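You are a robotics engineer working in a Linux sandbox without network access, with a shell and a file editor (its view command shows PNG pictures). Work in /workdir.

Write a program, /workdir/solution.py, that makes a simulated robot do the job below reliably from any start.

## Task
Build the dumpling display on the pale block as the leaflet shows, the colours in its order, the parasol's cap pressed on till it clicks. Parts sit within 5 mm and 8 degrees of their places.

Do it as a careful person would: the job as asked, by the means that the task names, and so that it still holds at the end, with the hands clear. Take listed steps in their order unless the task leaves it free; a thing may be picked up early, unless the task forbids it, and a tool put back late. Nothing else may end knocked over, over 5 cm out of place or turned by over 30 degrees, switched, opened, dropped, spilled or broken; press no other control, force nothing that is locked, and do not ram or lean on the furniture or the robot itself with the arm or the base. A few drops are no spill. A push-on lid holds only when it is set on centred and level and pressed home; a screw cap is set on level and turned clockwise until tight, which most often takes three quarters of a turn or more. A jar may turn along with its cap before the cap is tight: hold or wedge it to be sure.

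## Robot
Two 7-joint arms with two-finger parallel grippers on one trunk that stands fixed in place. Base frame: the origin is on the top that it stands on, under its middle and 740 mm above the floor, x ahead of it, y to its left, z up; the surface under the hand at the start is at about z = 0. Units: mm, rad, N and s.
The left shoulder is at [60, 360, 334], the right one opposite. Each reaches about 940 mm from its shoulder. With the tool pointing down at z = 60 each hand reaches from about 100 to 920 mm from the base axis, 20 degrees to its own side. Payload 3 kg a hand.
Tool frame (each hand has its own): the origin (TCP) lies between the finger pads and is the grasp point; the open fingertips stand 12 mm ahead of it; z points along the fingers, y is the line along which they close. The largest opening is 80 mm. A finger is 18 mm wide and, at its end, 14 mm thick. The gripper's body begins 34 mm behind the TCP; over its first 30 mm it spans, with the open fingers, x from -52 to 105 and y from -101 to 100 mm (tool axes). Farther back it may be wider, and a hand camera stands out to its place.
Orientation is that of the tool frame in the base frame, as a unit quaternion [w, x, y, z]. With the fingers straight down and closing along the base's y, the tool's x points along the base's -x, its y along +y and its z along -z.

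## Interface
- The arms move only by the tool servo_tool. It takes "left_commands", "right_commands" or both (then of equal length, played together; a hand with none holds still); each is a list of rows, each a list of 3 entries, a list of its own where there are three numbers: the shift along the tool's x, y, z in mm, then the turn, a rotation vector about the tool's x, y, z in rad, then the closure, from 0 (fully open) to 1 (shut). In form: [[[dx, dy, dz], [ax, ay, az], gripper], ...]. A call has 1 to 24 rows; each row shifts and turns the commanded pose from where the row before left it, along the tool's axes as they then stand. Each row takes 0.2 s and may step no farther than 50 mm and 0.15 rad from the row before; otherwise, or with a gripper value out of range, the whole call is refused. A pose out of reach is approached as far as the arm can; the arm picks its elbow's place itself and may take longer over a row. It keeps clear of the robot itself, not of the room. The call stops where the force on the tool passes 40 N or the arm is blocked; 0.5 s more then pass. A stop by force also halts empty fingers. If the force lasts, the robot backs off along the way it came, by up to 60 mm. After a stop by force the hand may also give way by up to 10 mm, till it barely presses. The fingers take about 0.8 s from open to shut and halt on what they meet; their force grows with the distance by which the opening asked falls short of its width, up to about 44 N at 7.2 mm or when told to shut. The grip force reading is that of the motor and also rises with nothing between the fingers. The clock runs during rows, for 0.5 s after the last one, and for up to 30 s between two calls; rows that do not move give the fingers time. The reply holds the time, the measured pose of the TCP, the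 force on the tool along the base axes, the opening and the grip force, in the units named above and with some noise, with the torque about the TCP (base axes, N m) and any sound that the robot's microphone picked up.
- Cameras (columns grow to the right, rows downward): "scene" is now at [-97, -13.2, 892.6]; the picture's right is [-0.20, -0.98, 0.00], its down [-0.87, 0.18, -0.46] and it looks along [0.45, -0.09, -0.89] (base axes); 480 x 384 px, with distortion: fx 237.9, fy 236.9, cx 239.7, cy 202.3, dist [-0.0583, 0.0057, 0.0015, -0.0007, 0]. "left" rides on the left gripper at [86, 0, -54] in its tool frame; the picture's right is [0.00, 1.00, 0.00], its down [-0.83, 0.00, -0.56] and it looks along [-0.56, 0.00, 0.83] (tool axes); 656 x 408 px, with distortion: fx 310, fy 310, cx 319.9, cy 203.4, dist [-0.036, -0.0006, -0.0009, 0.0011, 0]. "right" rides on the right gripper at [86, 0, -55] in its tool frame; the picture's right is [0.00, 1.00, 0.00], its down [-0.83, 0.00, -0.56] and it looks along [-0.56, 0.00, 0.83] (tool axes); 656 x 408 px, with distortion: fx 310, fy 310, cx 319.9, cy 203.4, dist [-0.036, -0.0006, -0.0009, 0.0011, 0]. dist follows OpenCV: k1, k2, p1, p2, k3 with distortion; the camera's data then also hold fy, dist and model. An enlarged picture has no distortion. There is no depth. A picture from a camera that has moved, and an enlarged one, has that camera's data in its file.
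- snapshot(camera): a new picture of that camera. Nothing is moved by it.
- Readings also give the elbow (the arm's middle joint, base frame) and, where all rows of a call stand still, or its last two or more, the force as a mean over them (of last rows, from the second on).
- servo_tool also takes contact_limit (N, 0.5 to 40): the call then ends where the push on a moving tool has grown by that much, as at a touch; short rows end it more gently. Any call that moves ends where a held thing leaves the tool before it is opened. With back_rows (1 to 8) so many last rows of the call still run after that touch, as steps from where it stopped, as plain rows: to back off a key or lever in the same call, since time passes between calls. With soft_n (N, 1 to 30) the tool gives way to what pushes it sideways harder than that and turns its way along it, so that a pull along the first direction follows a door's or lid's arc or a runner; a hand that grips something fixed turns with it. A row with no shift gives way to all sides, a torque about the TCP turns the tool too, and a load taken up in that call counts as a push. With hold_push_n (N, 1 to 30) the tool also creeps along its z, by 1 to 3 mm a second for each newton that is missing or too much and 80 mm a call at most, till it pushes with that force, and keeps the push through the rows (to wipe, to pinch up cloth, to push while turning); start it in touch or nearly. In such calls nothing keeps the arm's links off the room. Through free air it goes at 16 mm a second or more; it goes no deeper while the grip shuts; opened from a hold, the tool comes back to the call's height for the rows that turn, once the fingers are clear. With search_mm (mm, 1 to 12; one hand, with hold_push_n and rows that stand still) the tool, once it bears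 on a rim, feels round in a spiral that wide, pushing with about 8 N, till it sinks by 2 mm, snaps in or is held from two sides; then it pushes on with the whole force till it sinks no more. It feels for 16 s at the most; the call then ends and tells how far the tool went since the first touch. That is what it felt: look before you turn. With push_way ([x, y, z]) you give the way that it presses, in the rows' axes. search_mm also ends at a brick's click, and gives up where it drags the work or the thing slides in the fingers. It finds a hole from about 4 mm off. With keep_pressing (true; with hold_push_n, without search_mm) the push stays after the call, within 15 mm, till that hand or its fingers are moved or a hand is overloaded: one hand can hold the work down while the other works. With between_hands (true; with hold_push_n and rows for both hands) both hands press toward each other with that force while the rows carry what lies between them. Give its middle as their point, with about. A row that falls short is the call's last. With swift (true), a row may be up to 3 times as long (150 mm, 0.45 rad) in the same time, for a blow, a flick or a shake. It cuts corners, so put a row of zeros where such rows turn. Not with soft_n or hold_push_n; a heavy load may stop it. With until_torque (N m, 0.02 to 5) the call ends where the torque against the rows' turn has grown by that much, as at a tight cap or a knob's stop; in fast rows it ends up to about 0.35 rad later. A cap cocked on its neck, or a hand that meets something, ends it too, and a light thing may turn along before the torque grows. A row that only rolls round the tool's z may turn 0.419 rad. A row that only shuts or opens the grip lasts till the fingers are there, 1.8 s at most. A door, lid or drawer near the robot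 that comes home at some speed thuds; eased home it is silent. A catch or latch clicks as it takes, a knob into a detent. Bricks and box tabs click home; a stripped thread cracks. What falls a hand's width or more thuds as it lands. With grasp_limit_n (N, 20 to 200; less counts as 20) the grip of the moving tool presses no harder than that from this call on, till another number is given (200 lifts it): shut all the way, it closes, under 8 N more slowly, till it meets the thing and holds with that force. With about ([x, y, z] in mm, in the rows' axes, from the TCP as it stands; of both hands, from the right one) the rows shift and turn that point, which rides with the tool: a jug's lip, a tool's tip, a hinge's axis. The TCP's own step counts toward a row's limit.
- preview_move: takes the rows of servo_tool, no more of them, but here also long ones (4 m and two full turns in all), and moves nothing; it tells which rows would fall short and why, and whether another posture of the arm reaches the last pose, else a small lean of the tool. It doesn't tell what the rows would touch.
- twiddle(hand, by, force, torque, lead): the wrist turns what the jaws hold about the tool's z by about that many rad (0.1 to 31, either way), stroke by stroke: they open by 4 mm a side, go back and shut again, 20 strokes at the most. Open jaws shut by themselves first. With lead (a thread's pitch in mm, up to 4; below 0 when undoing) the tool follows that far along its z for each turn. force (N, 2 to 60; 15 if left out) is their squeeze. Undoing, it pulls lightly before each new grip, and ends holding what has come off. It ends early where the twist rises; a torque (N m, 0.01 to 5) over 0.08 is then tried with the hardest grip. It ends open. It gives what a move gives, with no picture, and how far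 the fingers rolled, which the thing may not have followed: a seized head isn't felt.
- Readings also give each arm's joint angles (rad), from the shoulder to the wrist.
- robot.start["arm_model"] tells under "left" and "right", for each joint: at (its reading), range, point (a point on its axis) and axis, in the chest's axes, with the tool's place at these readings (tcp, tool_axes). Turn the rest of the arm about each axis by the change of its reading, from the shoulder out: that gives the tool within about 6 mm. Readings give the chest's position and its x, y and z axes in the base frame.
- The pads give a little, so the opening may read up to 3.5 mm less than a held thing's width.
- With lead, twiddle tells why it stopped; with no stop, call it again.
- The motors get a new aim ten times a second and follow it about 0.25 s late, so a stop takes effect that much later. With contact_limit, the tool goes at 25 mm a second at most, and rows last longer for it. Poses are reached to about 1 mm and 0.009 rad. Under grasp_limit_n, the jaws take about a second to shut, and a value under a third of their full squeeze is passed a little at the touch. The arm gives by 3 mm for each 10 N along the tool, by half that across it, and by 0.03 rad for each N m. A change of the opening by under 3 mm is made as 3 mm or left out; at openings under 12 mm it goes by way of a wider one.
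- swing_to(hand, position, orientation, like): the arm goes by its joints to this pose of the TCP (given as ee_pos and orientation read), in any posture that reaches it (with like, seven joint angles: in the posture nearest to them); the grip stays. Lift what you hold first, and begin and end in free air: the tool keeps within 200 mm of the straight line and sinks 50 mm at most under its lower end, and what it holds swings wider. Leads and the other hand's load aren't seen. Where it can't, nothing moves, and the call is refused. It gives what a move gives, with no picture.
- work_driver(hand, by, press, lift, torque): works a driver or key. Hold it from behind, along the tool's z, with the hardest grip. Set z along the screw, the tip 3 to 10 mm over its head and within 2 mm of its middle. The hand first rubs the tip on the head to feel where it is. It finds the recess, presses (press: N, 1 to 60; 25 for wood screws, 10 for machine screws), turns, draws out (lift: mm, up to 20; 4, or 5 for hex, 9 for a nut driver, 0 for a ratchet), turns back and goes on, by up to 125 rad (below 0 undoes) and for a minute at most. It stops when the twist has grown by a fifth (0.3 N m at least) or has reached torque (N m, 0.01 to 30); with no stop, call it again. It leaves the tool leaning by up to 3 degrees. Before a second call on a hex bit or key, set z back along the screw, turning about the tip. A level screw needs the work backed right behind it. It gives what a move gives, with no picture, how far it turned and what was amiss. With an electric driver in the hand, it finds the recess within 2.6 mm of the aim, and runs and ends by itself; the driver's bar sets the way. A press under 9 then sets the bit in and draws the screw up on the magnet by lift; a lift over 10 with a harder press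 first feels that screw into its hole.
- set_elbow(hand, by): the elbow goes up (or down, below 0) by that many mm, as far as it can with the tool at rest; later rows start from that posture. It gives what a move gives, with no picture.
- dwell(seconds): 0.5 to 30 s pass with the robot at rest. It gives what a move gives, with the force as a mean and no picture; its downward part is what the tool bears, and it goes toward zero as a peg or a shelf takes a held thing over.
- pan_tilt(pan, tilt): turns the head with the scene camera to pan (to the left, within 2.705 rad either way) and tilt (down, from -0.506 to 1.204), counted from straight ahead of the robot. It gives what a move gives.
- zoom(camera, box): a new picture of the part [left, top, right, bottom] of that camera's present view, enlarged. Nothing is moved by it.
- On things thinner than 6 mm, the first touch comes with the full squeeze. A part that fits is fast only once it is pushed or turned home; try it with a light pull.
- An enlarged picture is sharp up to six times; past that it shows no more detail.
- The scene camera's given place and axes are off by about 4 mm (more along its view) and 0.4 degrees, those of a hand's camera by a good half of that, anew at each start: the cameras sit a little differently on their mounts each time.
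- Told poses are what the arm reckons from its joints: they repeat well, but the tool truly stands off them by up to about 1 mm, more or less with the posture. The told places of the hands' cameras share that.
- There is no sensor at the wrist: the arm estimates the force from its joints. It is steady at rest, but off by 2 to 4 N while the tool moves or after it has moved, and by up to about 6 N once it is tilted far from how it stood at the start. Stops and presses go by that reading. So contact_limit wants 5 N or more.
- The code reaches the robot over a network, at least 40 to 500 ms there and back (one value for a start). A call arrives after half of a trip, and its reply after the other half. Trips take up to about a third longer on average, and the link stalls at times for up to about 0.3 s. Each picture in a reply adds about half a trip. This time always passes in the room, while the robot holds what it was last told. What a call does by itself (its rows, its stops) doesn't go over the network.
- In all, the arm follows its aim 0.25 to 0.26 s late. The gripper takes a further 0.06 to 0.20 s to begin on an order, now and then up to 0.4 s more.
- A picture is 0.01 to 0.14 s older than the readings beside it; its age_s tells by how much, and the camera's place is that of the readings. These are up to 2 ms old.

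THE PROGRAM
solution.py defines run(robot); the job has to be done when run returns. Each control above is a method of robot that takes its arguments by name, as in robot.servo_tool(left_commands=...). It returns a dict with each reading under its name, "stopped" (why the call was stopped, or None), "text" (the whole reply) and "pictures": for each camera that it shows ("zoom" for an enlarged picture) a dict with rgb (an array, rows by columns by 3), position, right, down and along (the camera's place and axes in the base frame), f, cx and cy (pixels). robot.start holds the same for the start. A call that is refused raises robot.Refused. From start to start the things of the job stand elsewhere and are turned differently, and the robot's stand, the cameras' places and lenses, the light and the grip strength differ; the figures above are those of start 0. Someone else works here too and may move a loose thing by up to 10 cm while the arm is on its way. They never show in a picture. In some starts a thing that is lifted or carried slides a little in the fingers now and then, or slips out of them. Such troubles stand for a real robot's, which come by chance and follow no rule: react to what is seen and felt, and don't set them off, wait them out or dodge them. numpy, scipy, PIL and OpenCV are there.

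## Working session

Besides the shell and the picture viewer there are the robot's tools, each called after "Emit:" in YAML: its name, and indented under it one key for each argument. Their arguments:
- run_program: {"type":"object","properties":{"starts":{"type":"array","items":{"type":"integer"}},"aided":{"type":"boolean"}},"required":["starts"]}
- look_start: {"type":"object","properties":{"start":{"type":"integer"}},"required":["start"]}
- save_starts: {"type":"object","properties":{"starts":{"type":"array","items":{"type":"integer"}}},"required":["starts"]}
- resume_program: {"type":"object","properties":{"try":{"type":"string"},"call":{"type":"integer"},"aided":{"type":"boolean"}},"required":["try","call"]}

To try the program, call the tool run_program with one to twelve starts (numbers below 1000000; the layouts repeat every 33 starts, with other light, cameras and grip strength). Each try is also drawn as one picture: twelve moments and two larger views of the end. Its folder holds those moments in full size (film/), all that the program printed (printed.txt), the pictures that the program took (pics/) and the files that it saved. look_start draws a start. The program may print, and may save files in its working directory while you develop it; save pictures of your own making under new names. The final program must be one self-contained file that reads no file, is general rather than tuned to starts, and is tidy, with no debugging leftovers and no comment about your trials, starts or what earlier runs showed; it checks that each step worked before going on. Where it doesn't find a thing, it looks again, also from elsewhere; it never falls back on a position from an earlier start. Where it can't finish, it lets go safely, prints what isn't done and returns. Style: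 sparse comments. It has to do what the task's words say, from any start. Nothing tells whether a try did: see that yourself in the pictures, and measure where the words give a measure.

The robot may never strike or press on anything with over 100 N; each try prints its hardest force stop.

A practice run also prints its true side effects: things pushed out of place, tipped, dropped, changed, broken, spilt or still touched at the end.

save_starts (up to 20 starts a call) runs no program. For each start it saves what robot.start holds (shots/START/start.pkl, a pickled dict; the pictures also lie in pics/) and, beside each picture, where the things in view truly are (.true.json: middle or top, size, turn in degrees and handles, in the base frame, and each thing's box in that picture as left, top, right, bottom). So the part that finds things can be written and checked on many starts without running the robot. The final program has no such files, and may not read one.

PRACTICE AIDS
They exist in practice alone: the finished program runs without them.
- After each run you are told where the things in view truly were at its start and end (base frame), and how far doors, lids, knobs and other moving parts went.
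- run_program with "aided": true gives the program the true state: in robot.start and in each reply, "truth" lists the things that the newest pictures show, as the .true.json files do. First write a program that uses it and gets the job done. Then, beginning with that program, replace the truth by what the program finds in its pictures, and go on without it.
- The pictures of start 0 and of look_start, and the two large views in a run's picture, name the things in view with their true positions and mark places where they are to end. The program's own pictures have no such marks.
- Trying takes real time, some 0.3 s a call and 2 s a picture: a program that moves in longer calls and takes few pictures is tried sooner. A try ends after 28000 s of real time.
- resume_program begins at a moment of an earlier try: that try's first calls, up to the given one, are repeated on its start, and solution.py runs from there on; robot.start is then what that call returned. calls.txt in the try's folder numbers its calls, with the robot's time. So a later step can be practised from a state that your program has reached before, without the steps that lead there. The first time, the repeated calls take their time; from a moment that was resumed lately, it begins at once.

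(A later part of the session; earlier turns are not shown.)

```bash
cd /workdir; ls; ls dev dev/src; wc -l dev/src/*; cat dev/build.sh; cat dev/src/a_geom.py dev/src/b_parts.py
```

```text
__pycache__
dev
pics
runs
shots
solution.py
start0
dev:
all.py
all.sh
base0.py
build.sh
drops.sh
ed.py
ev.py
fake.py
fall.py
fall.sh
fits.py
fplan.py
fplan.sh
lay.py
layouts.pkl
lib.py
mk.py
mont.py
probe1.py
probe2.py
probe3.py
probe4.py
probe5.py
probe6.py
probe7.py
rec.py
src
src_0027
src_0240
src_0320
src_0530
st.py
sum.sh
survey1.py
t1.py
t2.py
t3.py
t4.py
t5.py
t6.py
tail.py
tr.sh
vis0.py
why.py

dev/src:
a_geom.py
b_parts.py
c_arm.py
d_plan.py
e_vision.py
f_find.py
g_job.py
  131 dev/src/a_geom.py
  181 dev/src/b_parts.py
  168 dev/src/c_arm.py
  142 dev/src/d_plan.py
  240 dev/src/e_vision.py
  156 dev/src/f_find.py
  746 dev/src/g_job.py
 1764 total
#!/bin/bash
# build.sh [final | FOLDER CALL]
cd /workdir
if [ "$1" = final ]; then python3 -c "
import glob
open('solution.py','w').write('\n\n'.join(open(f).read().strip('\n')+'\n' for f in sorted(glob.glob('dev/src/[a-z]_*.py'))))"; exit; fi
cat dev/src/[a-z]_*.py dev/rec.py dev/tail.py > solution.py
if [ "$1" = survey ]; then sed -i "s/^SURVEY = False/SURVEY = True/" solution.py; elif [ -n "$1" ]; then sed -i "s/^RESUME = None/RESUME = ('$1', $2)/" solution.py; fi
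python3 -m py_compile solution.py
"""Builds the dumpling display: sticks, dumplings, sign, pole, canopy and cap.

Lengths are in mm. Poses are 4 x 4 matrices in the base frame unless named otherwise.
"""
import contextlib
import functools
import itertools

import cv2
import numpy as np
from numpy.linalg import inv, norm
from scipy.sparse.csgraph import dijkstra
from scipy.spatial import ConvexHull
from scipy.spatial.distance import cdist
from scipy.spatial.transform import Rotation

X, Y, Z = np.eye(3)
HERE = np.eye(4)


class Trouble(Exception):
    """A step did not work."""


class Awkward(Trouble):
    """A step has to be planned anew, though all is where it is thought to be."""


class Hopeless(Exception):
    """The job cannot go on."""


# ---------------------------------------------------------------- geometry

def unit(v):
    return v / np.maximum(norm(v, axis=-1, keepdims=True), 1e-9)


def pose(position=(0, 0, 0), rotvec=(0, 0, 0)):
    position, rotvec = np.broadcast_arrays(np.array(position, float), np.array(rotvec, float))
    T = np.zeros(position.shape[:-1] + (4, 4))
    T[..., :3, :3] = Rotation.from_rotvec(rotvec.copy()).as_matrix()
    T[..., :3, 3] = position
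    T[..., 3, 3] = 1
    return T


def shift(x=0, y=0, z=0):
    return pose((x, y, z))


def spin(axis, degrees):
    return pose(rotvec=axis * np.radians(degrees))


def turns(step):
    return np.array([spin(Z, yaw) for yaw in range(0, 360, step)])


def spot(T):
    return T[..., :3, 3]


def rotvec_of(T):
    return Rotation.from_matrix(T[..., :3, :3]).as_rotvec()


def angle(a, b):
    return np.degrees(np.arccos(np.clip((unit(a) * unit(b)).sum(-1), -1, 1)))


def apply(T, points):
    origin = T[..., None, :3, 3] if T.ndim > 2 else spot(T)
    return np.asarray(points, float) @ np.swapaxes(T[..., :3, :3], -1, -2) + origin


def near(A, B, distance, degrees):
    return norm(spot(A) - spot(B)) < distance and norm(rotvec_of(inv(A) @ B)) < np.radians(degrees)


def blend(A, B, share):
    step = inv(A) @ B
    return A @ pose(np.multiply.outer(share, spot(step)), np.multiply.outer(share, rotvec_of(step)))


def tool_pose(position, yaw=0, lean=0):
    """Fingers down, camera toward the robot; a lean above 0 lowers the camera."""
    return pose(position) @ spin(Z, yaw) @ spin(Y, 180 - lean)


def box(T, width, depth, low, high):
    return T @ shift(z=(low + high) / 2), np.array([width, depth, high - low]) / 2


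def drum(T, radius, low, high):
    return T @ shift(z=(low + high) / 2), np.array([radius, (high - low) / 2])


def balls(low, high, radius):
    """Balls (x, y, z, radius) that fill a box."""
    axes = [np.linspace(a + radius, b - radius, int(np.ceil((b - a - 2 * radius) / (1.5 * radius))) + 1)
            for a, b in zip(low, high)]
    return np.array([[*centre, radius] for centre in itertools.product(*axes)])


def carry(T, spheres):
    centres = apply(T, spheres[:, :3])
    return np.concatenate([centres, np.broadcast_to(spheres[:, 3:], centres.shape[:-1] + (1,))], -1)


ROOMY = 30.0


def clearance(spheres, solids):
    """The least gap, up to ROOMY, between each set of spheres and the boxes and drums."""
    flat = spheres.reshape(-1, 4)
    centres, radii = flat[:, :3].T.copy(), flat[:, 3].copy()
    least = np.full(len(flat), ROOMY)
    poses = np.array([T for T, _ in solids])
    extents = (np.abs(poses[:, :3, :3]) @ np.array([half[[0, -2, -1], None] for _, half in solids]))[..., 0] + ROOMY
    lows, highs = spot(poses) - extents, spot(poses) + extents
    for k in np.flatnonzero(((lows < (centres + radii).max(1)) & (highs > (centres - radii).min(1))).all(1)):
        T, half = solids[k]
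        close = np.flatnonzero(centres[2] - radii < highs[k, 2])
        d = np.abs(T[:3, :3].T @ (centres[:, close] - T[:3, 3:]))
        if len(half) == 2:
            d = np.stack([np.hypot(d[0], d[1]), d[2]])
        d -= half[:, None]
        gap = np.sqrt((np.maximum(d, 0) ** 2).sum(0)) + np.minimum(d.max(0), 0) - radii[close]
        least[close] = np.minimum(least[close], gap)
    return least.reshape(spheres.shape[:-1]).min(-1)
# ---------------------------------------------------------------- the kit

def ring(radius, z, count=32):
    turn = np.linspace(0, 2 * np.pi, count, endpoint=False)
    return np.stack([radius * np.cos(turn), radius * np.sin(turn), np.full(count, z)], 1)


def rectangle(width, depth, z, x=0):
    return np.array([[-1, -1, 0], [1, -1, 0], [1, 1, 0], [-1, 1, 0]]) * [width / 2, depth / 2, 0] + [x, 0, z]


class Figure:
    """What there is to see of a thing: convex hulls, and flat marks with the way that they face."""

    def __init__(self, hulls, marks):
        self.hulls, self.marks = hulls, marks
        self.planes = [np.unique(ConvexHull(hull).equations.round(5), axis=0) for hull in hulls]

    def hides(self, points, eye):
        hidden = np.zeros(len(points), bool)
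        for planes in self.planes:
            out = points @ planes[:, :3].T + planes[:, 3] + .4
            rise = (eye - points) @ planes[:, :3].T + 1e-9
            hidden |= np.where(rise < 0, -out / rise, 0).max(1) < np.where(rise > 0, -out / rise, 1).min(1)
        return hidden


def group(*members):
    """Shapes at poses, seen as one figure."""
    return Figure([apply(T, hull) for shape, T in members for hull in shape.hulls],
                  [(apply(T, mark), T[:3, :3] @ facing) for shape, T in members for mark, facing in shape.marks])


class Shape(Figure):
    """Convex pieces along z, each a list of (half width, z) and a thickness, or None if round."""

    def __init__(self, *pieces, marks=(), silhouette=True, solids=None):
        self.pieces = pieces
        self.length = max(profile[-1][1] for profile, _ in pieces)
        self.reversal = shift(z=self.length) @ spin(Y, 180)
        self.corners = [np.vstack([ring(r, z) if depth is None else rectangle(2 * r, depth, z) for r, z in profile])
                        for profile, depth in pieces]
        super().__init__(self.corners if silhouette else [], marks)
        self.solids = solids or [drum(HERE, r, low, high) if depth is None else box(HERE, 2 * r, depth, low, high)
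                                 for r, depth, low, high in self.layers()]
        points = np.vstack([ring(r, low, int(r / 3) + 3) if depth is None else rectangle(2 * r, depth, low)
                            for r, depth, low, _ in self.layers(20)])
        self.spheres = np.c_[points, np.ones(len(points))]

    def layers(self, height=np.inf):
        for profile, depth in self.pieces:
            r, z = np.transpose(profile)
            cuts = np.linspace(z[0], z[-1], int(max(abs(r[-1] - r[0]) / 11, (z[-1] - z[0]) / height)) + 2)
            for low, high in zip(cuts, cuts[1:]):
                yield np.interp(np.linspace(low, high, 9), z, r).max(), depth, low, high


DECK = 32
STICK_SLOTS = [shift(x, 0, 10) for x in (-88, -33, 22, 77)]
SIGN_SLOT = shift(-144.4, 0, 18)
POLE_HOLE = shift(151, 18, 10)
RACK_STICKS = [shift(x, -30, 10) @ spin(X, 1.4) for x in (-65, -20, 25, 70)]
RACK_SIGN = shift(-45, 32.6, 18)
RACK_POLE = shift(47, 32.6, 10)
SHOULDER, COLLAR, HUB_FOOT, CAP_SEAT, TRAY_FLOOR = 57.5, 152, 16, 174.5, 4
ROWS = [("green", "brown", "green", "brown"), ("white", "yellow", "white", "yellow"), ("pink", "green", "pink", "green")]

STICK = Shape(([(5.5, 0), (5.5, 58)], 4), ([(2, 58), (2, 143), (.8, 150)], None), marks=[(rectangle(11, 4, 58), Z)])
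DUMPLING = Shape(([(15.9 * np.cos(t), 13.5 + 15.9 * np.sin(t)) for t in np.linspace(-1.014, 1.014, 11)], None),
                 marks=[(ring(4.4, 27), Z), (ring(4.4, 0), -Z)])
SIGN = Shape(([(20, 0), (20, 78), (.2, 90)], 6),
             marks=[(rectangle(0, 6, 78, 20 * side)[1:3], unit(X * side + Z / 2)) for side in (1, -1)])
POLE = Shape(([(3.9, 0), (3.9, 148)], None), ([(7.5, 148), (7.5, COLLAR)], None),
             ([(2.95, COLLAR), (2.95, 182.5), (1.6, 184)], None))
CANOPY = Shape(([(52, 0), (52.8, 1), (8, 20)], None), ([(8.3, 19), (8.3, 37), (7.3, 38)], None),
               marks=[(ring(3.5, 38), Z)])
CAP = Shape(([(8, 0), (8, 15), (4, 20)], None), marks=[(ring(4, 20), Z), (ring(4.4, 0), -Z)])
BLOCK = Shape(([(180, 0), (180, DECK)], 96), silhouette=False, marks=[(mark, Z) for mark in [
    rectangle(360, 96, DECK), rectangle(40.6, 6.6, DECK - 1.6, SIGN_SLOT[0, 3]), ring(4.3, DECK - 11.6) + spot(POLE_HOLE),
    *[rectangle(11.6, 4.6, DECK - 1.6, slot[0, 3]) for slot in STICK_SLOTS]]])
RACK = Shape(([(90, 0), (90, DECK)], 110), silhouette=False, marks=[(mark, Z) for mark in [
    rectangle(180, 110, DECK), *[rectangle(14.8, 7.8, DECK) + spot(slot) * [1, 1, 0] for slot in RACK_STICKS]]])
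TRAY = Shape(([(99, 0), (99, 12)], 262), marks=[(rectangle(198, 262, 10), Z)], silhouette=False, solids=[
    box(HERE, 198, 262, 0, TRAY_FLOOR), *[box(shift(x), 9, 262, 0, 12) for x in (-94.5, 94.5)],
    *[box(shift(0, y), 198, 9, 0, 12) for y in (-126.5, 126.5)]])
PAGE = np.array([[-96.5, -210, 0], [-96.5, 210, 0], [45, 210, 265], [45, -210, 265]])
LEAFLET = Shape(([(97, 0), (97, 1)], 420), marks=[(PAGE, unit(Z - 2 * X))], silhouette=False, solids=[
    box(shift(-96.5) @ spin(Y, 28.1), 6, 424, 0, 303), box(shift(96) @ spin(Y, -11), 6, 424, 0, 272)])
FIXTURES = {"block": BLOCK, "leaflet": LEAFLET, "tray": TRAY, "rack": RACK}


class Grasp:
    """A tool pose in a part's frame, the width between the pads, and how much it is to be avoided."""
    sink, askew = 0, False

    def __init__(self, tool, width, bias):
        self.tool, self.width, self.bias = tool, width, bias
        self.opening = width + (20 if width < 10 else 12)

    def withdrawn(self, goal, distance):
        return shift(z=distance) @ goal


class Pinch(Grasp):
    """A fingertip grasp, this far along a part that lies on the ground; for a thin one the fingers sink right down."""

    def __init__(self, rest, along, yaw, lean, width, sink=0):
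        foot = inv(rest) @ pose(apply(rest, Z * along) * [1, 1, 0])
        tool = tool_pose((-7 * np.sin(np.radians(lean)), 0, max(reach(lean), heel(lean)) + 2), 0, lean)
        super().__init__(foot @ spin(Z, yaw) @ tool, width, 4 + abs(lean) / 20 + 7 * (yaw % 90 > 0))
        self.sink, self.askew = sink, yaw % 90 > 0

    def withdrawn(self, goal, distance):
        return goal @ shift(z=-distance)


class Kind:
    """A sort of part: its tint against the table's, its grasps, and the turn that leaves it as it is.

    It can be laid down in its rests; after a fall it may also be found in the odd ones.
    """

    def __init__(self, name, shape, tint, grasps, turn, rests, odd_rests=()):
        self.name, self.shape, self.tint, self.grasps = name, shape, tint, grasps
        self.turns, self.rests, self.odd_rests = turns(turn), rests, odd_rests


def resting(shape, height, step, tilt=90, roll=0):
    """Poses on level ground, with the middle at this height, turned in steps."""
    return list(shift(z=height) @ turns(step) @ spin(X, tilt) @ spin(Z, roll) @ shift(z=-shape.length / 2))


def reach(lean):
    """How far the fingertips' lowest corner lies below the TCP."""
    return 12 * np.cos(np.radians(lean)) + 9 * abs(np.sin(np.radians(lean)))


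def heel(lean):
    """How far the gripper's body reaches below the TCP, on the side away from the camera."""
    return -52.3 * np.sin(np.radians(lean)) - 45.4 * np.cos(np.radians(lean))


def blindness(lean):
    """Leant this far, the fingers hide a thin part's foot from the hand camera."""
    return 14 * (lean < -30)


LEANS = [0, *[side * lean for lean in (15, 30, 45, 60, 75, 90) for side in (1, -1)]]
FLATS = np.arange(0, 180, 22.5)  # gripped between two flats of its shaft, a stick twists
PINCHES = list(itertools.product((90, 270), (15, 0, -15, -30, -40, -50)))
FALLEN_STICK, FALLEN_SIGN, FALLEN_CAP = resting(STICK, 2, 6), resting(SIGN, 3, 10), resting(CAP, 8, 30)
FALLEN_POLE = resting(POLE, 6.1, 6, tilt=88.6)
STICKS = Kind("stick", STICK, (-.02, -.08, .05), [
    Grasp(tool_pose((0, 0, 128), yaw, lean), 4, abs(lean) / 12 + blindness(lean) + .3 * (yaw != 90))
    for yaw in FLATS for lean in LEANS] + [
    Pinch(FALLEN_STICK[0], 128, yaw, lean, 4, sink=2.5) for yaw, lean in PINCHES], 180, FALLEN_STICK)
SIGNS = Kind("sign", SIGN, (-.38, .75, -.9), [
    Grasp(tool_pose((x, 0, z), yaw, lean), 6, abs(lean) / 25 + blindness(lean) / 2 + abs(x) / 20 + (z - 66) / 2.5)
    for yaw in (0, 180) for lean in (*LEANS, 22) for x in (-8, 0, 8, 13) for z in (66, 74, 80)] + [
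    Grasp(tool_pose((0, 0, 66), yaw, lean), 40, abs(lean) / 25 + 2) for yaw in (90, 270) for lean in LEANS] + [
    Pinch(FALLEN_SIGN[0], 66, yaw, lean, 40, sink=2) for yaw, lean in PINCHES],
    360, FALLEN_SIGN, resting(SIGN, 20, 10, roll=90) + resting(SIGN, 45, 10, tilt=0)[:18])
POLES = Kind("pole", POLE, (-.05, .15, -1.3), [
    Grasp(tool_pose((0, 0, 168), 0, lean), 6, abs(lean) / 12 + blindness(lean)) for lean in LEANS] + [
    Pinch(FALLEN_POLE[0], 168, yaw, lean, 6) for yaw, lean in PINCHES], 15, FALLEN_POLE)
CANOPIES = Kind("canopy", CANOPY, (.95, .16, -.8), [
    Grasp(tool_pose((0, 0, 21.5 + reach(lean)), 0, lean), 16.6, abs(lean) / 12) for lean in LEANS[:7]], 15, [HERE])
CAPS = Kind("cap", CAP, (.13, -.65, -.45), [
    Grasp(tool_pose((0, 0, 2 + reach(lean)), 0, lean), 16, abs(lean) / 90) for lean in LEANS[:7]] + [
    Grasp(tool_pose((np.sign(lean) * (6 - reach(90 - abs(lean))), 0, 14), 0, lean), 16, abs(lean) / 90)
    for lean in LEANS[5:]] + [
    Pinch(FALLEN_CAP[0], 10, yaw, lean, (16, 18, 21, 22, 22, 22, 20)[abs(yaw % 180 - 90) // 15])
    for yaw in range(0, 360, 15) for lean in (22, 0, -15, -30, -40, -50, -54)], 15, FALLEN_CAP, [HERE])
DUMPLINGS = {colour: Kind(colour + " dumpling", DUMPLING, tint, [
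    Grasp(tool_pose((0, 0, 13.5), 0, lean) @ shift(z=-back), 31, abs(lean) / 12 + back / 8)
    for lean in LEANS for back in (4, 7.5)] + [
    Grasp(tool_pose((0, 0, 13.5), yaw, lean) @ shift(z=-7.5), 31, 12)
    for yaw in (0, 5, 10) for lean in (22, 30, -37, -45, -52)],
    15, [HERE], [rest for tilt in (41, 61, 80) for rest in resting(DUMPLING, 15.6, 20, tilt)])
    for colour, tint in [("green", (-.44, -.35, .28)), ("brown", (.24, .13, -.45)), ("white", (-.23, .3, .57)),
                         ("yellow", (-.08, -.65, .38)), ("pink", (.15, .43, .15))]}
```

```bash
cd /workdir; cat dev/src/c_arm.py dev/src/d_plan.py
```

```text
# ---------------------------------------------------------------- arms

HAND = np.vstack([
    balls((-21, -101, -52), (21, 101, -34), 9), balls((-24, -103, -100), (24, 103, -50), 24),
    balls((-52, -18, -88), (-32, 18, -45), 10), balls((-53, -18, -53), (-45, 18, -45), 4),
    balls((-28, -103, -152), (28, 103, -96), 28),
    [[88, 0, -56, 21], [64, 0, -70, 11], [48, 0, -77, 11], [32, 0, -85, 11]],
    [[0, 0, -122, 46], [0, 0, -160, 46]]])
PALM = np.array([[0, y, -40, 51] for y in range(-50, 51, 25)])  # what the robot keeps away from its own foot
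FINGER = np.array([[-2.5, 7, 5, 7], [2.5, 7, 5, 7], [-2.5, 8, -4, 7.5], [2.5, 8, -4, 7.5],
                   [0, 13, -15, 9.5], [0, 17, -27, 10.5], [-7, 7, 10, 2.8], [7, 7, 10, 2.8]])


def hand_spheres(opening):
    finger = FINGER + [0, opening / 2, 0, 0]
    return np.vstack([HAND, finger, finger * [1, -1, 1, 1]])


class Arm:
    """One arm: its model, its readings and its moves."""

    def __init__(self, robot, side):
        self.robot, self.side = robot, side
        model = robot.start["arm_model"][side]
        chest = pose(robot.start["chest position"])
        chest[:3, :3] = np.transpose(robot.start["chest axes"])
        self.home = np.array(model["at"])
        self.low, self.high = np.transpose(model["range"])
        self.low[5] = 0  # bent back, the hand comes too near the forearm
        self.points = apply(chest, model["point"])
        self.axes = unit(np.array(model["axis"]) @ chest[:3, :3].T)
        self.skews = np.cross(np.eye(3), self.axes[:, None])
        self.tool = chest @ pose(model["tcp"], Rotation.from_matrix(np.transpose(model["tool_axes"])).as_rotvec())
        self.shoulder = self.points[1]
        self.bodies = self.link_spheres()
        self.foot = np.array([[*(self.shoulder + X * 28 - Z * down), 56] for down in (160, 200, 240)])
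        self.mount = np.zeros(6)
        self.closure = 0.0
        self.held = self.grasp = self.in_hand = self.parked = self.table_tint = None
        self.heard_click = False
        self.read(robot.start)

    def link_spheres(self):
        p, a = self.points, self.axes
        forearm = a[4] * ((p[4] - p[3]) @ a[4])
        across = [-1, 0, 1]
        spheres = {
            0: [[*(p[1] - Z * down), 60] for down in (60, 110, 160)] + [[*(p[1] + a[1] * 68 * s), 60] for s in across],
            2: [[*(p[1] + (p[2] - p[1]) * s), 62] for s in (.3, .5, .7, .85)]
            + [[*(p[3] + a[3] * 55 * s), 60] for s in across],
            4: [[*(p[4] - forearm * s), 60] for s in (.85, .7, .55, .4)]
            + [[*(p[4] - forearm * s + a[5] * 70 * t), 56] for s in (0, .2) for t in across],
            5: [[*(p[6] + unit(p[6] - spot(self.tool)) * up), 48] for up in (75, 105, 140)]}
        return {link: np.array(rows) for link, rows in spheres.items()}

    def links(self, q):
        turn = (q - self.home)[..., None, None]
        R = np.eye(3) + np.sin(turn) * self.skews + (1 - np.cos(turn)) * (self.skews @ self.skews)
        T = np.zeros(q.shape + (4, 4))
        T[..., :3, :3] = R
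        T[..., :3, 3] = self.points - (R @ self.points[..., None])[..., 0]
        T[..., 3, 3] = 1
        for j in range(1, 7):
            T[..., j, :, :] = T[..., j - 1, :, :] @ T[..., j, :, :]
        return T

    def tcp(self, q):
        return self.links(q)[..., 6, :, :] @ self.tool

    def spheres(self, q, links=(0, 2, 4, 5)):
        T = self.links(q)
        return np.concatenate([carry(T[..., j, :, :], self.bodies[j]) for j in links], -2)

    def solve(self, goals, q, steps):
        """Least joint motion from the postures q to the goals; also tells which got there."""
        for _ in range(steps):
            T = self.links(q)
            tool = T[:, 6] @ self.tool
            axes = (T[..., :3, :3] @ self.axes[..., None])[..., 0]
            points = (T[..., :3, :3] @ self.points[..., None])[..., 0] + spot(T)
            J = np.concatenate([np.cross(axes, spot(tool)[:, None] - points) / 300, axes], -1)
            error = np.hstack([(spot(goals) - spot(tool)) / 300, rotvec_of(goals @ inv(tool))])
            step = (J @ np.linalg.solve(J.transpose(0, 2, 1) @ J + 1e-3 * np.eye(6), error[..., None]))[..., 0]
            q = np.clip(q + step / np.maximum(1, 2 * np.abs(step).max(1, keepdims=True)), self.low, self.high)
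        return q, norm(error, axis=1) < 3e-3

    def slack(self, q):
        return np.minimum(q - self.low, self.high - q).min(-1)

    def seeds(self, goals):
        """Postures to solve from: elbow up or swung to a side, wrist turned various ways."""
        wrist = spot(goals) - 200 * goals[:, :3, 2] - self.shoulder
        bearing = np.arctan2(wrist[:, 1], wrist[:, 0]) * np.sign(self.axes[0, 2])
        styles = [[0, 0, 0, 2.2, 0, 1, roll] for roll in (-2.4, -.8, .8)]
        styles += [[s * .6, .3, -s * .6, 2.2, s * t, 1.2, roll] for s in (-1, 1) for t in (-1, 1) for roll in (-2, .4)]
        return np.array(styles) + bearing[:, None, None] * np.eye(7)[0]

    def read(self, reply):
        w, x, y, z = reply[self.side + "_orientation"]
        self.pose = pose(reply[self.side + "_ee_pos"], Rotation.from_quat([x, y, z, w]).as_rotvec())
        self.q = np.array(reply[self.side + "_joint angles"])
        self.width = reply[self.side + "_gripper_width"]
        self.load = -reply[self.side + "_contact_force"][2]
        self.heard_click |= any(sound in str(reply.get("heard")) for sound in ("snap", "click"))
        return reply

    def servo(self, rows, **options):
        rows = [[list(map(float, step)), list(map(float, turn)), closure] for step, turn, closure in rows]
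        return self.read(self.robot.servo_tool(**{self.side + "_commands": rows}, **options))

    def slide(self, *goals, step=45, **options):
        """Goes straight through the goals; tells whether it was stopped on the way."""
        path = [self.pose]
        for goal in goals:
            way = inv(path[-1]) @ goal
            count = int(max(norm(spot(way)) / step, norm(rotvec_of(way)) / .13)) + 1
            path += list(blend(path[-1], goal, np.arange(1, count + 1) / count))
        steps = inv(path[:-1]) @ np.array(path[1:])
        rows = list(zip(spot(steps), rotvec_of(steps), itertools.repeat(self.closure)))
        return any(self.servo(rows[i:i + 24], **options)["stopped"] for i in range(0, len(rows), 24))

    def settle(self, goal, point, within):
        """Brings a point of the tool frame over where the goal has it, always from one side, as the joints stick."""
        aim = goal
        for _ in range(4):
            aside = unit(np.cross(Z, spot(goal) - self.shoulder)) * 3 + Z * 6
            self.slide(pose(aside) @ aim, aim, step=20)
            miss = (apply(goal, point) - apply(self.pose, point)) * [1, 1, 0]
            if norm(miss) < within:
                break
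            aim = pose(miss) @ self.pose

    def open(self, *widths):
        closures = np.clip(1 - np.array(widths) / 80, 0, 1).tolist()
        if closures != [self.closure]:
            self.closure = closures[-1]
            self.servo([(np.zeros(3), np.zeros(3), closure) for closure in closures])

    def let_go(self):
        """Opens by a little at first, so that what is left standing can't be flicked over."""
        self.open(*[self.grasp.width + 3.8] * 3, self.grasp.opening)
        self.held = None

    def hand(self, opening=None):
        """Spheres, in the tool frame, for the hand and what it holds."""
        load = carry(self.in_hand, self.held.shape.spheres) if self.held else np.zeros((0, 4))
        return np.vstack([hand_spheres(self.width if opening is None else opening), load])

    def outline(self, q):
        return np.vstack([self.spheres(q), self.foot[1:] + [-24, 0, -15, 20], carry(self.tcp(q), hand_spheres(60))])

    def swing_call(self, q, goal):
        x, y, z, w = Rotation.from_matrix(goal[:3, :3]).as_quat().tolist()
        return self.read(self.robot.swing_to(hand=self.side, position=spot(goal).tolist(),
                                             orientation=[w, x, y, z], like=q.tolist()))

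    def swing(self, q, goal=None):
        """Goes by the joints to the posture q, in two halves if need be; tells whether the robot allowed it."""
        goal, origin = self.tcp(q) if goal is None else goal, (self.q, self.pose)
        try:
            stopped = self.swing_call(q, goal)["stopped"]
        except self.robot.Refused:
            return np.abs(q - self.q).max() > 1.2 and self.swing((self.q + q) / 2) and self.swing(q, goal)
        if stopped:
            with contextlib.suppress(self.robot.Refused):
                self.swing_call(*origin)
            raise Trouble(f"the {self.side} arm was stopped on its way")
        return True
# ---------------------------------------------------------------- planning

def crowding(gap):
    return 12 * (1 - np.clip(gap, 0, ROOMY) / ROOMY) ** 6 + np.where(gap > 0, 0, np.inf)


def robot_clearance(arm, q, hand, solids, other):
    """Gaps at the postures q: of the arm to the room, and of arm and hand to the robot."""
    links = arm.spheres(q, (2, 4, 5))
    outer = np.concatenate([arm.spheres(q, (4, 5)), carry(arm.tcp(q), np.vstack([hand, PALM]))], 1)
    own = np.concatenate([arm.spheres(q, (0,)), np.tile(arm.foot, (len(q), 1, 1))], 1)
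    to_own = norm(outer[:, :, None, :3] - own[:, None, :, :3], axis=-1) - outer[:, :, None, 3] - own[:, None, :, 3]
    moving = np.concatenate([links, outer[:, :-len(PALM)]], 1)
    to_other = cdist(moving[..., :3].reshape(-1, 3), other[:, :3]) - other[:, 3]
    to_other = to_other.min(1).reshape(moving.shape[:2]) - moving[..., 3]
    return clearance(links, solids), np.minimum(to_own.min((1, 2)) - 10, to_other.min(1) - 27)


def tightness(routes, opening, solids, beside_fingers):
    """How crowded the hand is along each route of tool poses."""
    body, fingers = np.split(hand_spheres(opening), [len(HAND)])
    return (crowding(clearance(carry(routes, body), solids).min(1))
            + crowding(2.5 * clearance(carry(routes, fingers), beside_fingers).min(1)) / 2)


def rate(arm, routes, rough, solids, other):
    """Cost of each straight route of the tool, and the posture for its outer end.

    A route lists tool poses from the work outward. Only those with a low rough cost are solved for.
    """
    cost = np.full(len(routes), np.inf)
    postures = np.zeros((len(routes), 7))
    order = [i for i in np.argsort(rough) if np.isfinite(rough[i])]
    for batch in (order[i:i + 60] for i in range(0, len(order), 60)):
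        if rough[batch[0]] > cost.min() + 2:
            break
        seeds = arm.seeds(routes[batch, 0])
        owner = np.repeat(batch, seeds.shape[1])
        q = seeds.reshape(-1, 7)
        worst = np.zeros(len(q))
        for k in range(routes.shape[1]):
            before = q
            q, reached = arm.solve(routes[owner, k], q, 6 if k else 16)
            keep = reached & (arm.slack(q) > .06) & (q[:, 3] > .8) & ((k == 0) | (norm(q - before, axis=1) < .7))
            q, owner, worst = q[keep], owner[keep], worst[keep]
            if not len(q):
                break
            strain = 4 * np.maximum(0, 1 - arm.slack(q) / .3) ** 2 + 3 * np.maximum(0, 1.3 - q[:, 3])
            to_room, to_robot = robot_clearance(arm, q, HAND, solids, other)
            strain += 8 * np.maximum(0, 1 - to_robot / 42) + crowding(to_robot)
            worst = np.maximum(worst, crowding(to_room) + strain)
        total = rough[owner] + worst + .3 * np.abs(q - arm.q).max(1) + .5 * np.abs(q[:, 2]) + .2 * np.abs(q[:, 4])
        for i in np.argsort(-total):
            cost[owner[i]], postures[owner[i]] = total[i], q[i]
    return cost, postures


def least_gap(arm, q, hand, solids, other):
    return np.min([clearance(carry(arm.tcp(q), hand), solids), *robot_clearance(arm, q, hand, solids, other)], 0)


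def swing_is_clear(arm, a, b, hand, solids, other):
    """Whether all keeps 20 mm away on the way from the posture a to b, less only near a tight end."""
    q = np.linspace(a, b, int(np.abs(b - a).sum() * 25) + 3)
    path, gap = spot(arm.tcp(q)), least_gap(arm, q, hand, solids, other)
    run = np.r_[0, np.cumsum(norm(np.diff(path, axis=0), axis=1))]
    first, last = min(gap[0], .8 * gap[0]), .8 * max(gap[-1], 2)
    need = np.minimum(20, np.minimum(first + .08 * run, last + .08 * (run[-1] - run)) - 1)
    bulge = norm(path - np.linspace(path[0], path[-1], len(q)), axis=1).max()
    return (gap >= need).all() and bulge < 170 and path[:, 2].min() > min(path[0, 2], path[-1, 2]) - 40


def stops_between(arm, ends):
    """Postures to stop at between two others: over each of them, half way and higher, and scattered around."""
    rng = np.random.default_rng(0)
    tools, level = arm.tcp(ends), [1, 1, 0]
    tries = []
    for q, T in zip(ends, tools):
        inward = unit(340 * X - spot(T) * level)
        tries += [(pose(up * (Z + inward * share)) @ T, q) for up in (50, 110, 190, 280) for share in (0, .5)]
        tries += [(pose(up * (Z + rng.normal(size=3) * level / 3)) @ T @ pose(rotvec=rng.normal(size=3) * up / 900),
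                   q + rng.normal(size=7) * up / 900) for up in np.linspace(25, 260, 24)]
    for share, height, reach in itertools.product((.25, .5, .75), (320, 450, 580), (270, 360, 450)):
        q = ends[0] + share * (ends[1] - ends[0])
        T = arm.tcp(q)
        T[:3, 3] = arm.shoulder * level + unit((spot(T) - arm.shoulder) * level) * reach + Z * height
        tries.append((T, q))
    q, reached = arm.solve(*map(np.array, zip(*tries)), 12)
    return q[reached]


def shortest_way(arm, nodes, clear):
    """The shortest chain of clear swings from the first posture to the second, by way of the others."""
    places = spot(arm.tcp(nodes))
    length = cdist(nodes, nodes, "chebyshev") + cdist(places, places) / 1000 + .4
    leg_is_clear = functools.cache(lambda a, b: clear(nodes[a], nodes[b]))
    while True:
        _, previous = dijkstra(length, indices=0, return_predecessors=True)
        if previous[1] < 0:
            return []
        way = [1]
        while way[0]:
            way.insert(0, previous[way[0]])
        blocked = next((leg for leg in zip(way, way[1:]) if not leg_is_clear(*leg)), None)
        if not blocked:
            return list(nodes[way[1:]])
        length[blocked] = 0


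def grope(arm, ends, roomy, clear):
    """Grows random chains of swings from both ends till two of them join; gives the stops on that way."""
    rng = np.random.default_rng(0)
    trees = [[[q]] for q in ends]
    for side in (0, 1) * 120:
        aims = ends[0] + rng.uniform() * (ends[1] - ends[0]) + rng.normal(size=(30, 7)) * .6
        chain = min(trees[side], key=lambda chain: norm(chain[-1] - aims[0]))
        steps, forward = aims - chain[-1], 1 - 2 * side
        for q in roomy(chain[-1] + steps * np.minimum(1, rng.uniform(.3, 1.5) / np.abs(steps).max(1))[:, None])[:1]:
            if clear(*[chain[-1], q][::forward]):
                trees[side].append([*chain, q])
                far = min(trees[1 - side], key=lambda chain: norm(chain[-1] - q))
                if clear(*[q, far[-1]][::forward]):
                    return [*chain[1:], q, *far[1:]]
    return []


def find_way(arm, goal, hand, solids, other):
    """Postures to swing through, so as to reach the posture goal without touching anything; none if it can't be."""
    ends = np.array([arm.q, goal])
    need = np.clip(least_gap(arm, ends, hand, solids, other).min() - 6, 9, 22)

    def roomy(q):
        high = spot(arm.tcp(q))[:, 2] > spot(arm.tcp(ends))[:, 2].min()
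        return q[high & (arm.slack(q) > .06) & (least_gap(arm, q, hand, solids, other) > need)]

    def clear(a, b):
        return swing_is_clear(arm, a, b, hand, solids, other)

    if clear(*ends):
        return [goal]
    return (shortest_way(arm, np.vstack([ends, roomy(stops_between(arm, ends))]), clear)
            or shortest_way(arm, np.vstack([ends, *grope(arm, ends, roomy, clear)]), clear))
```

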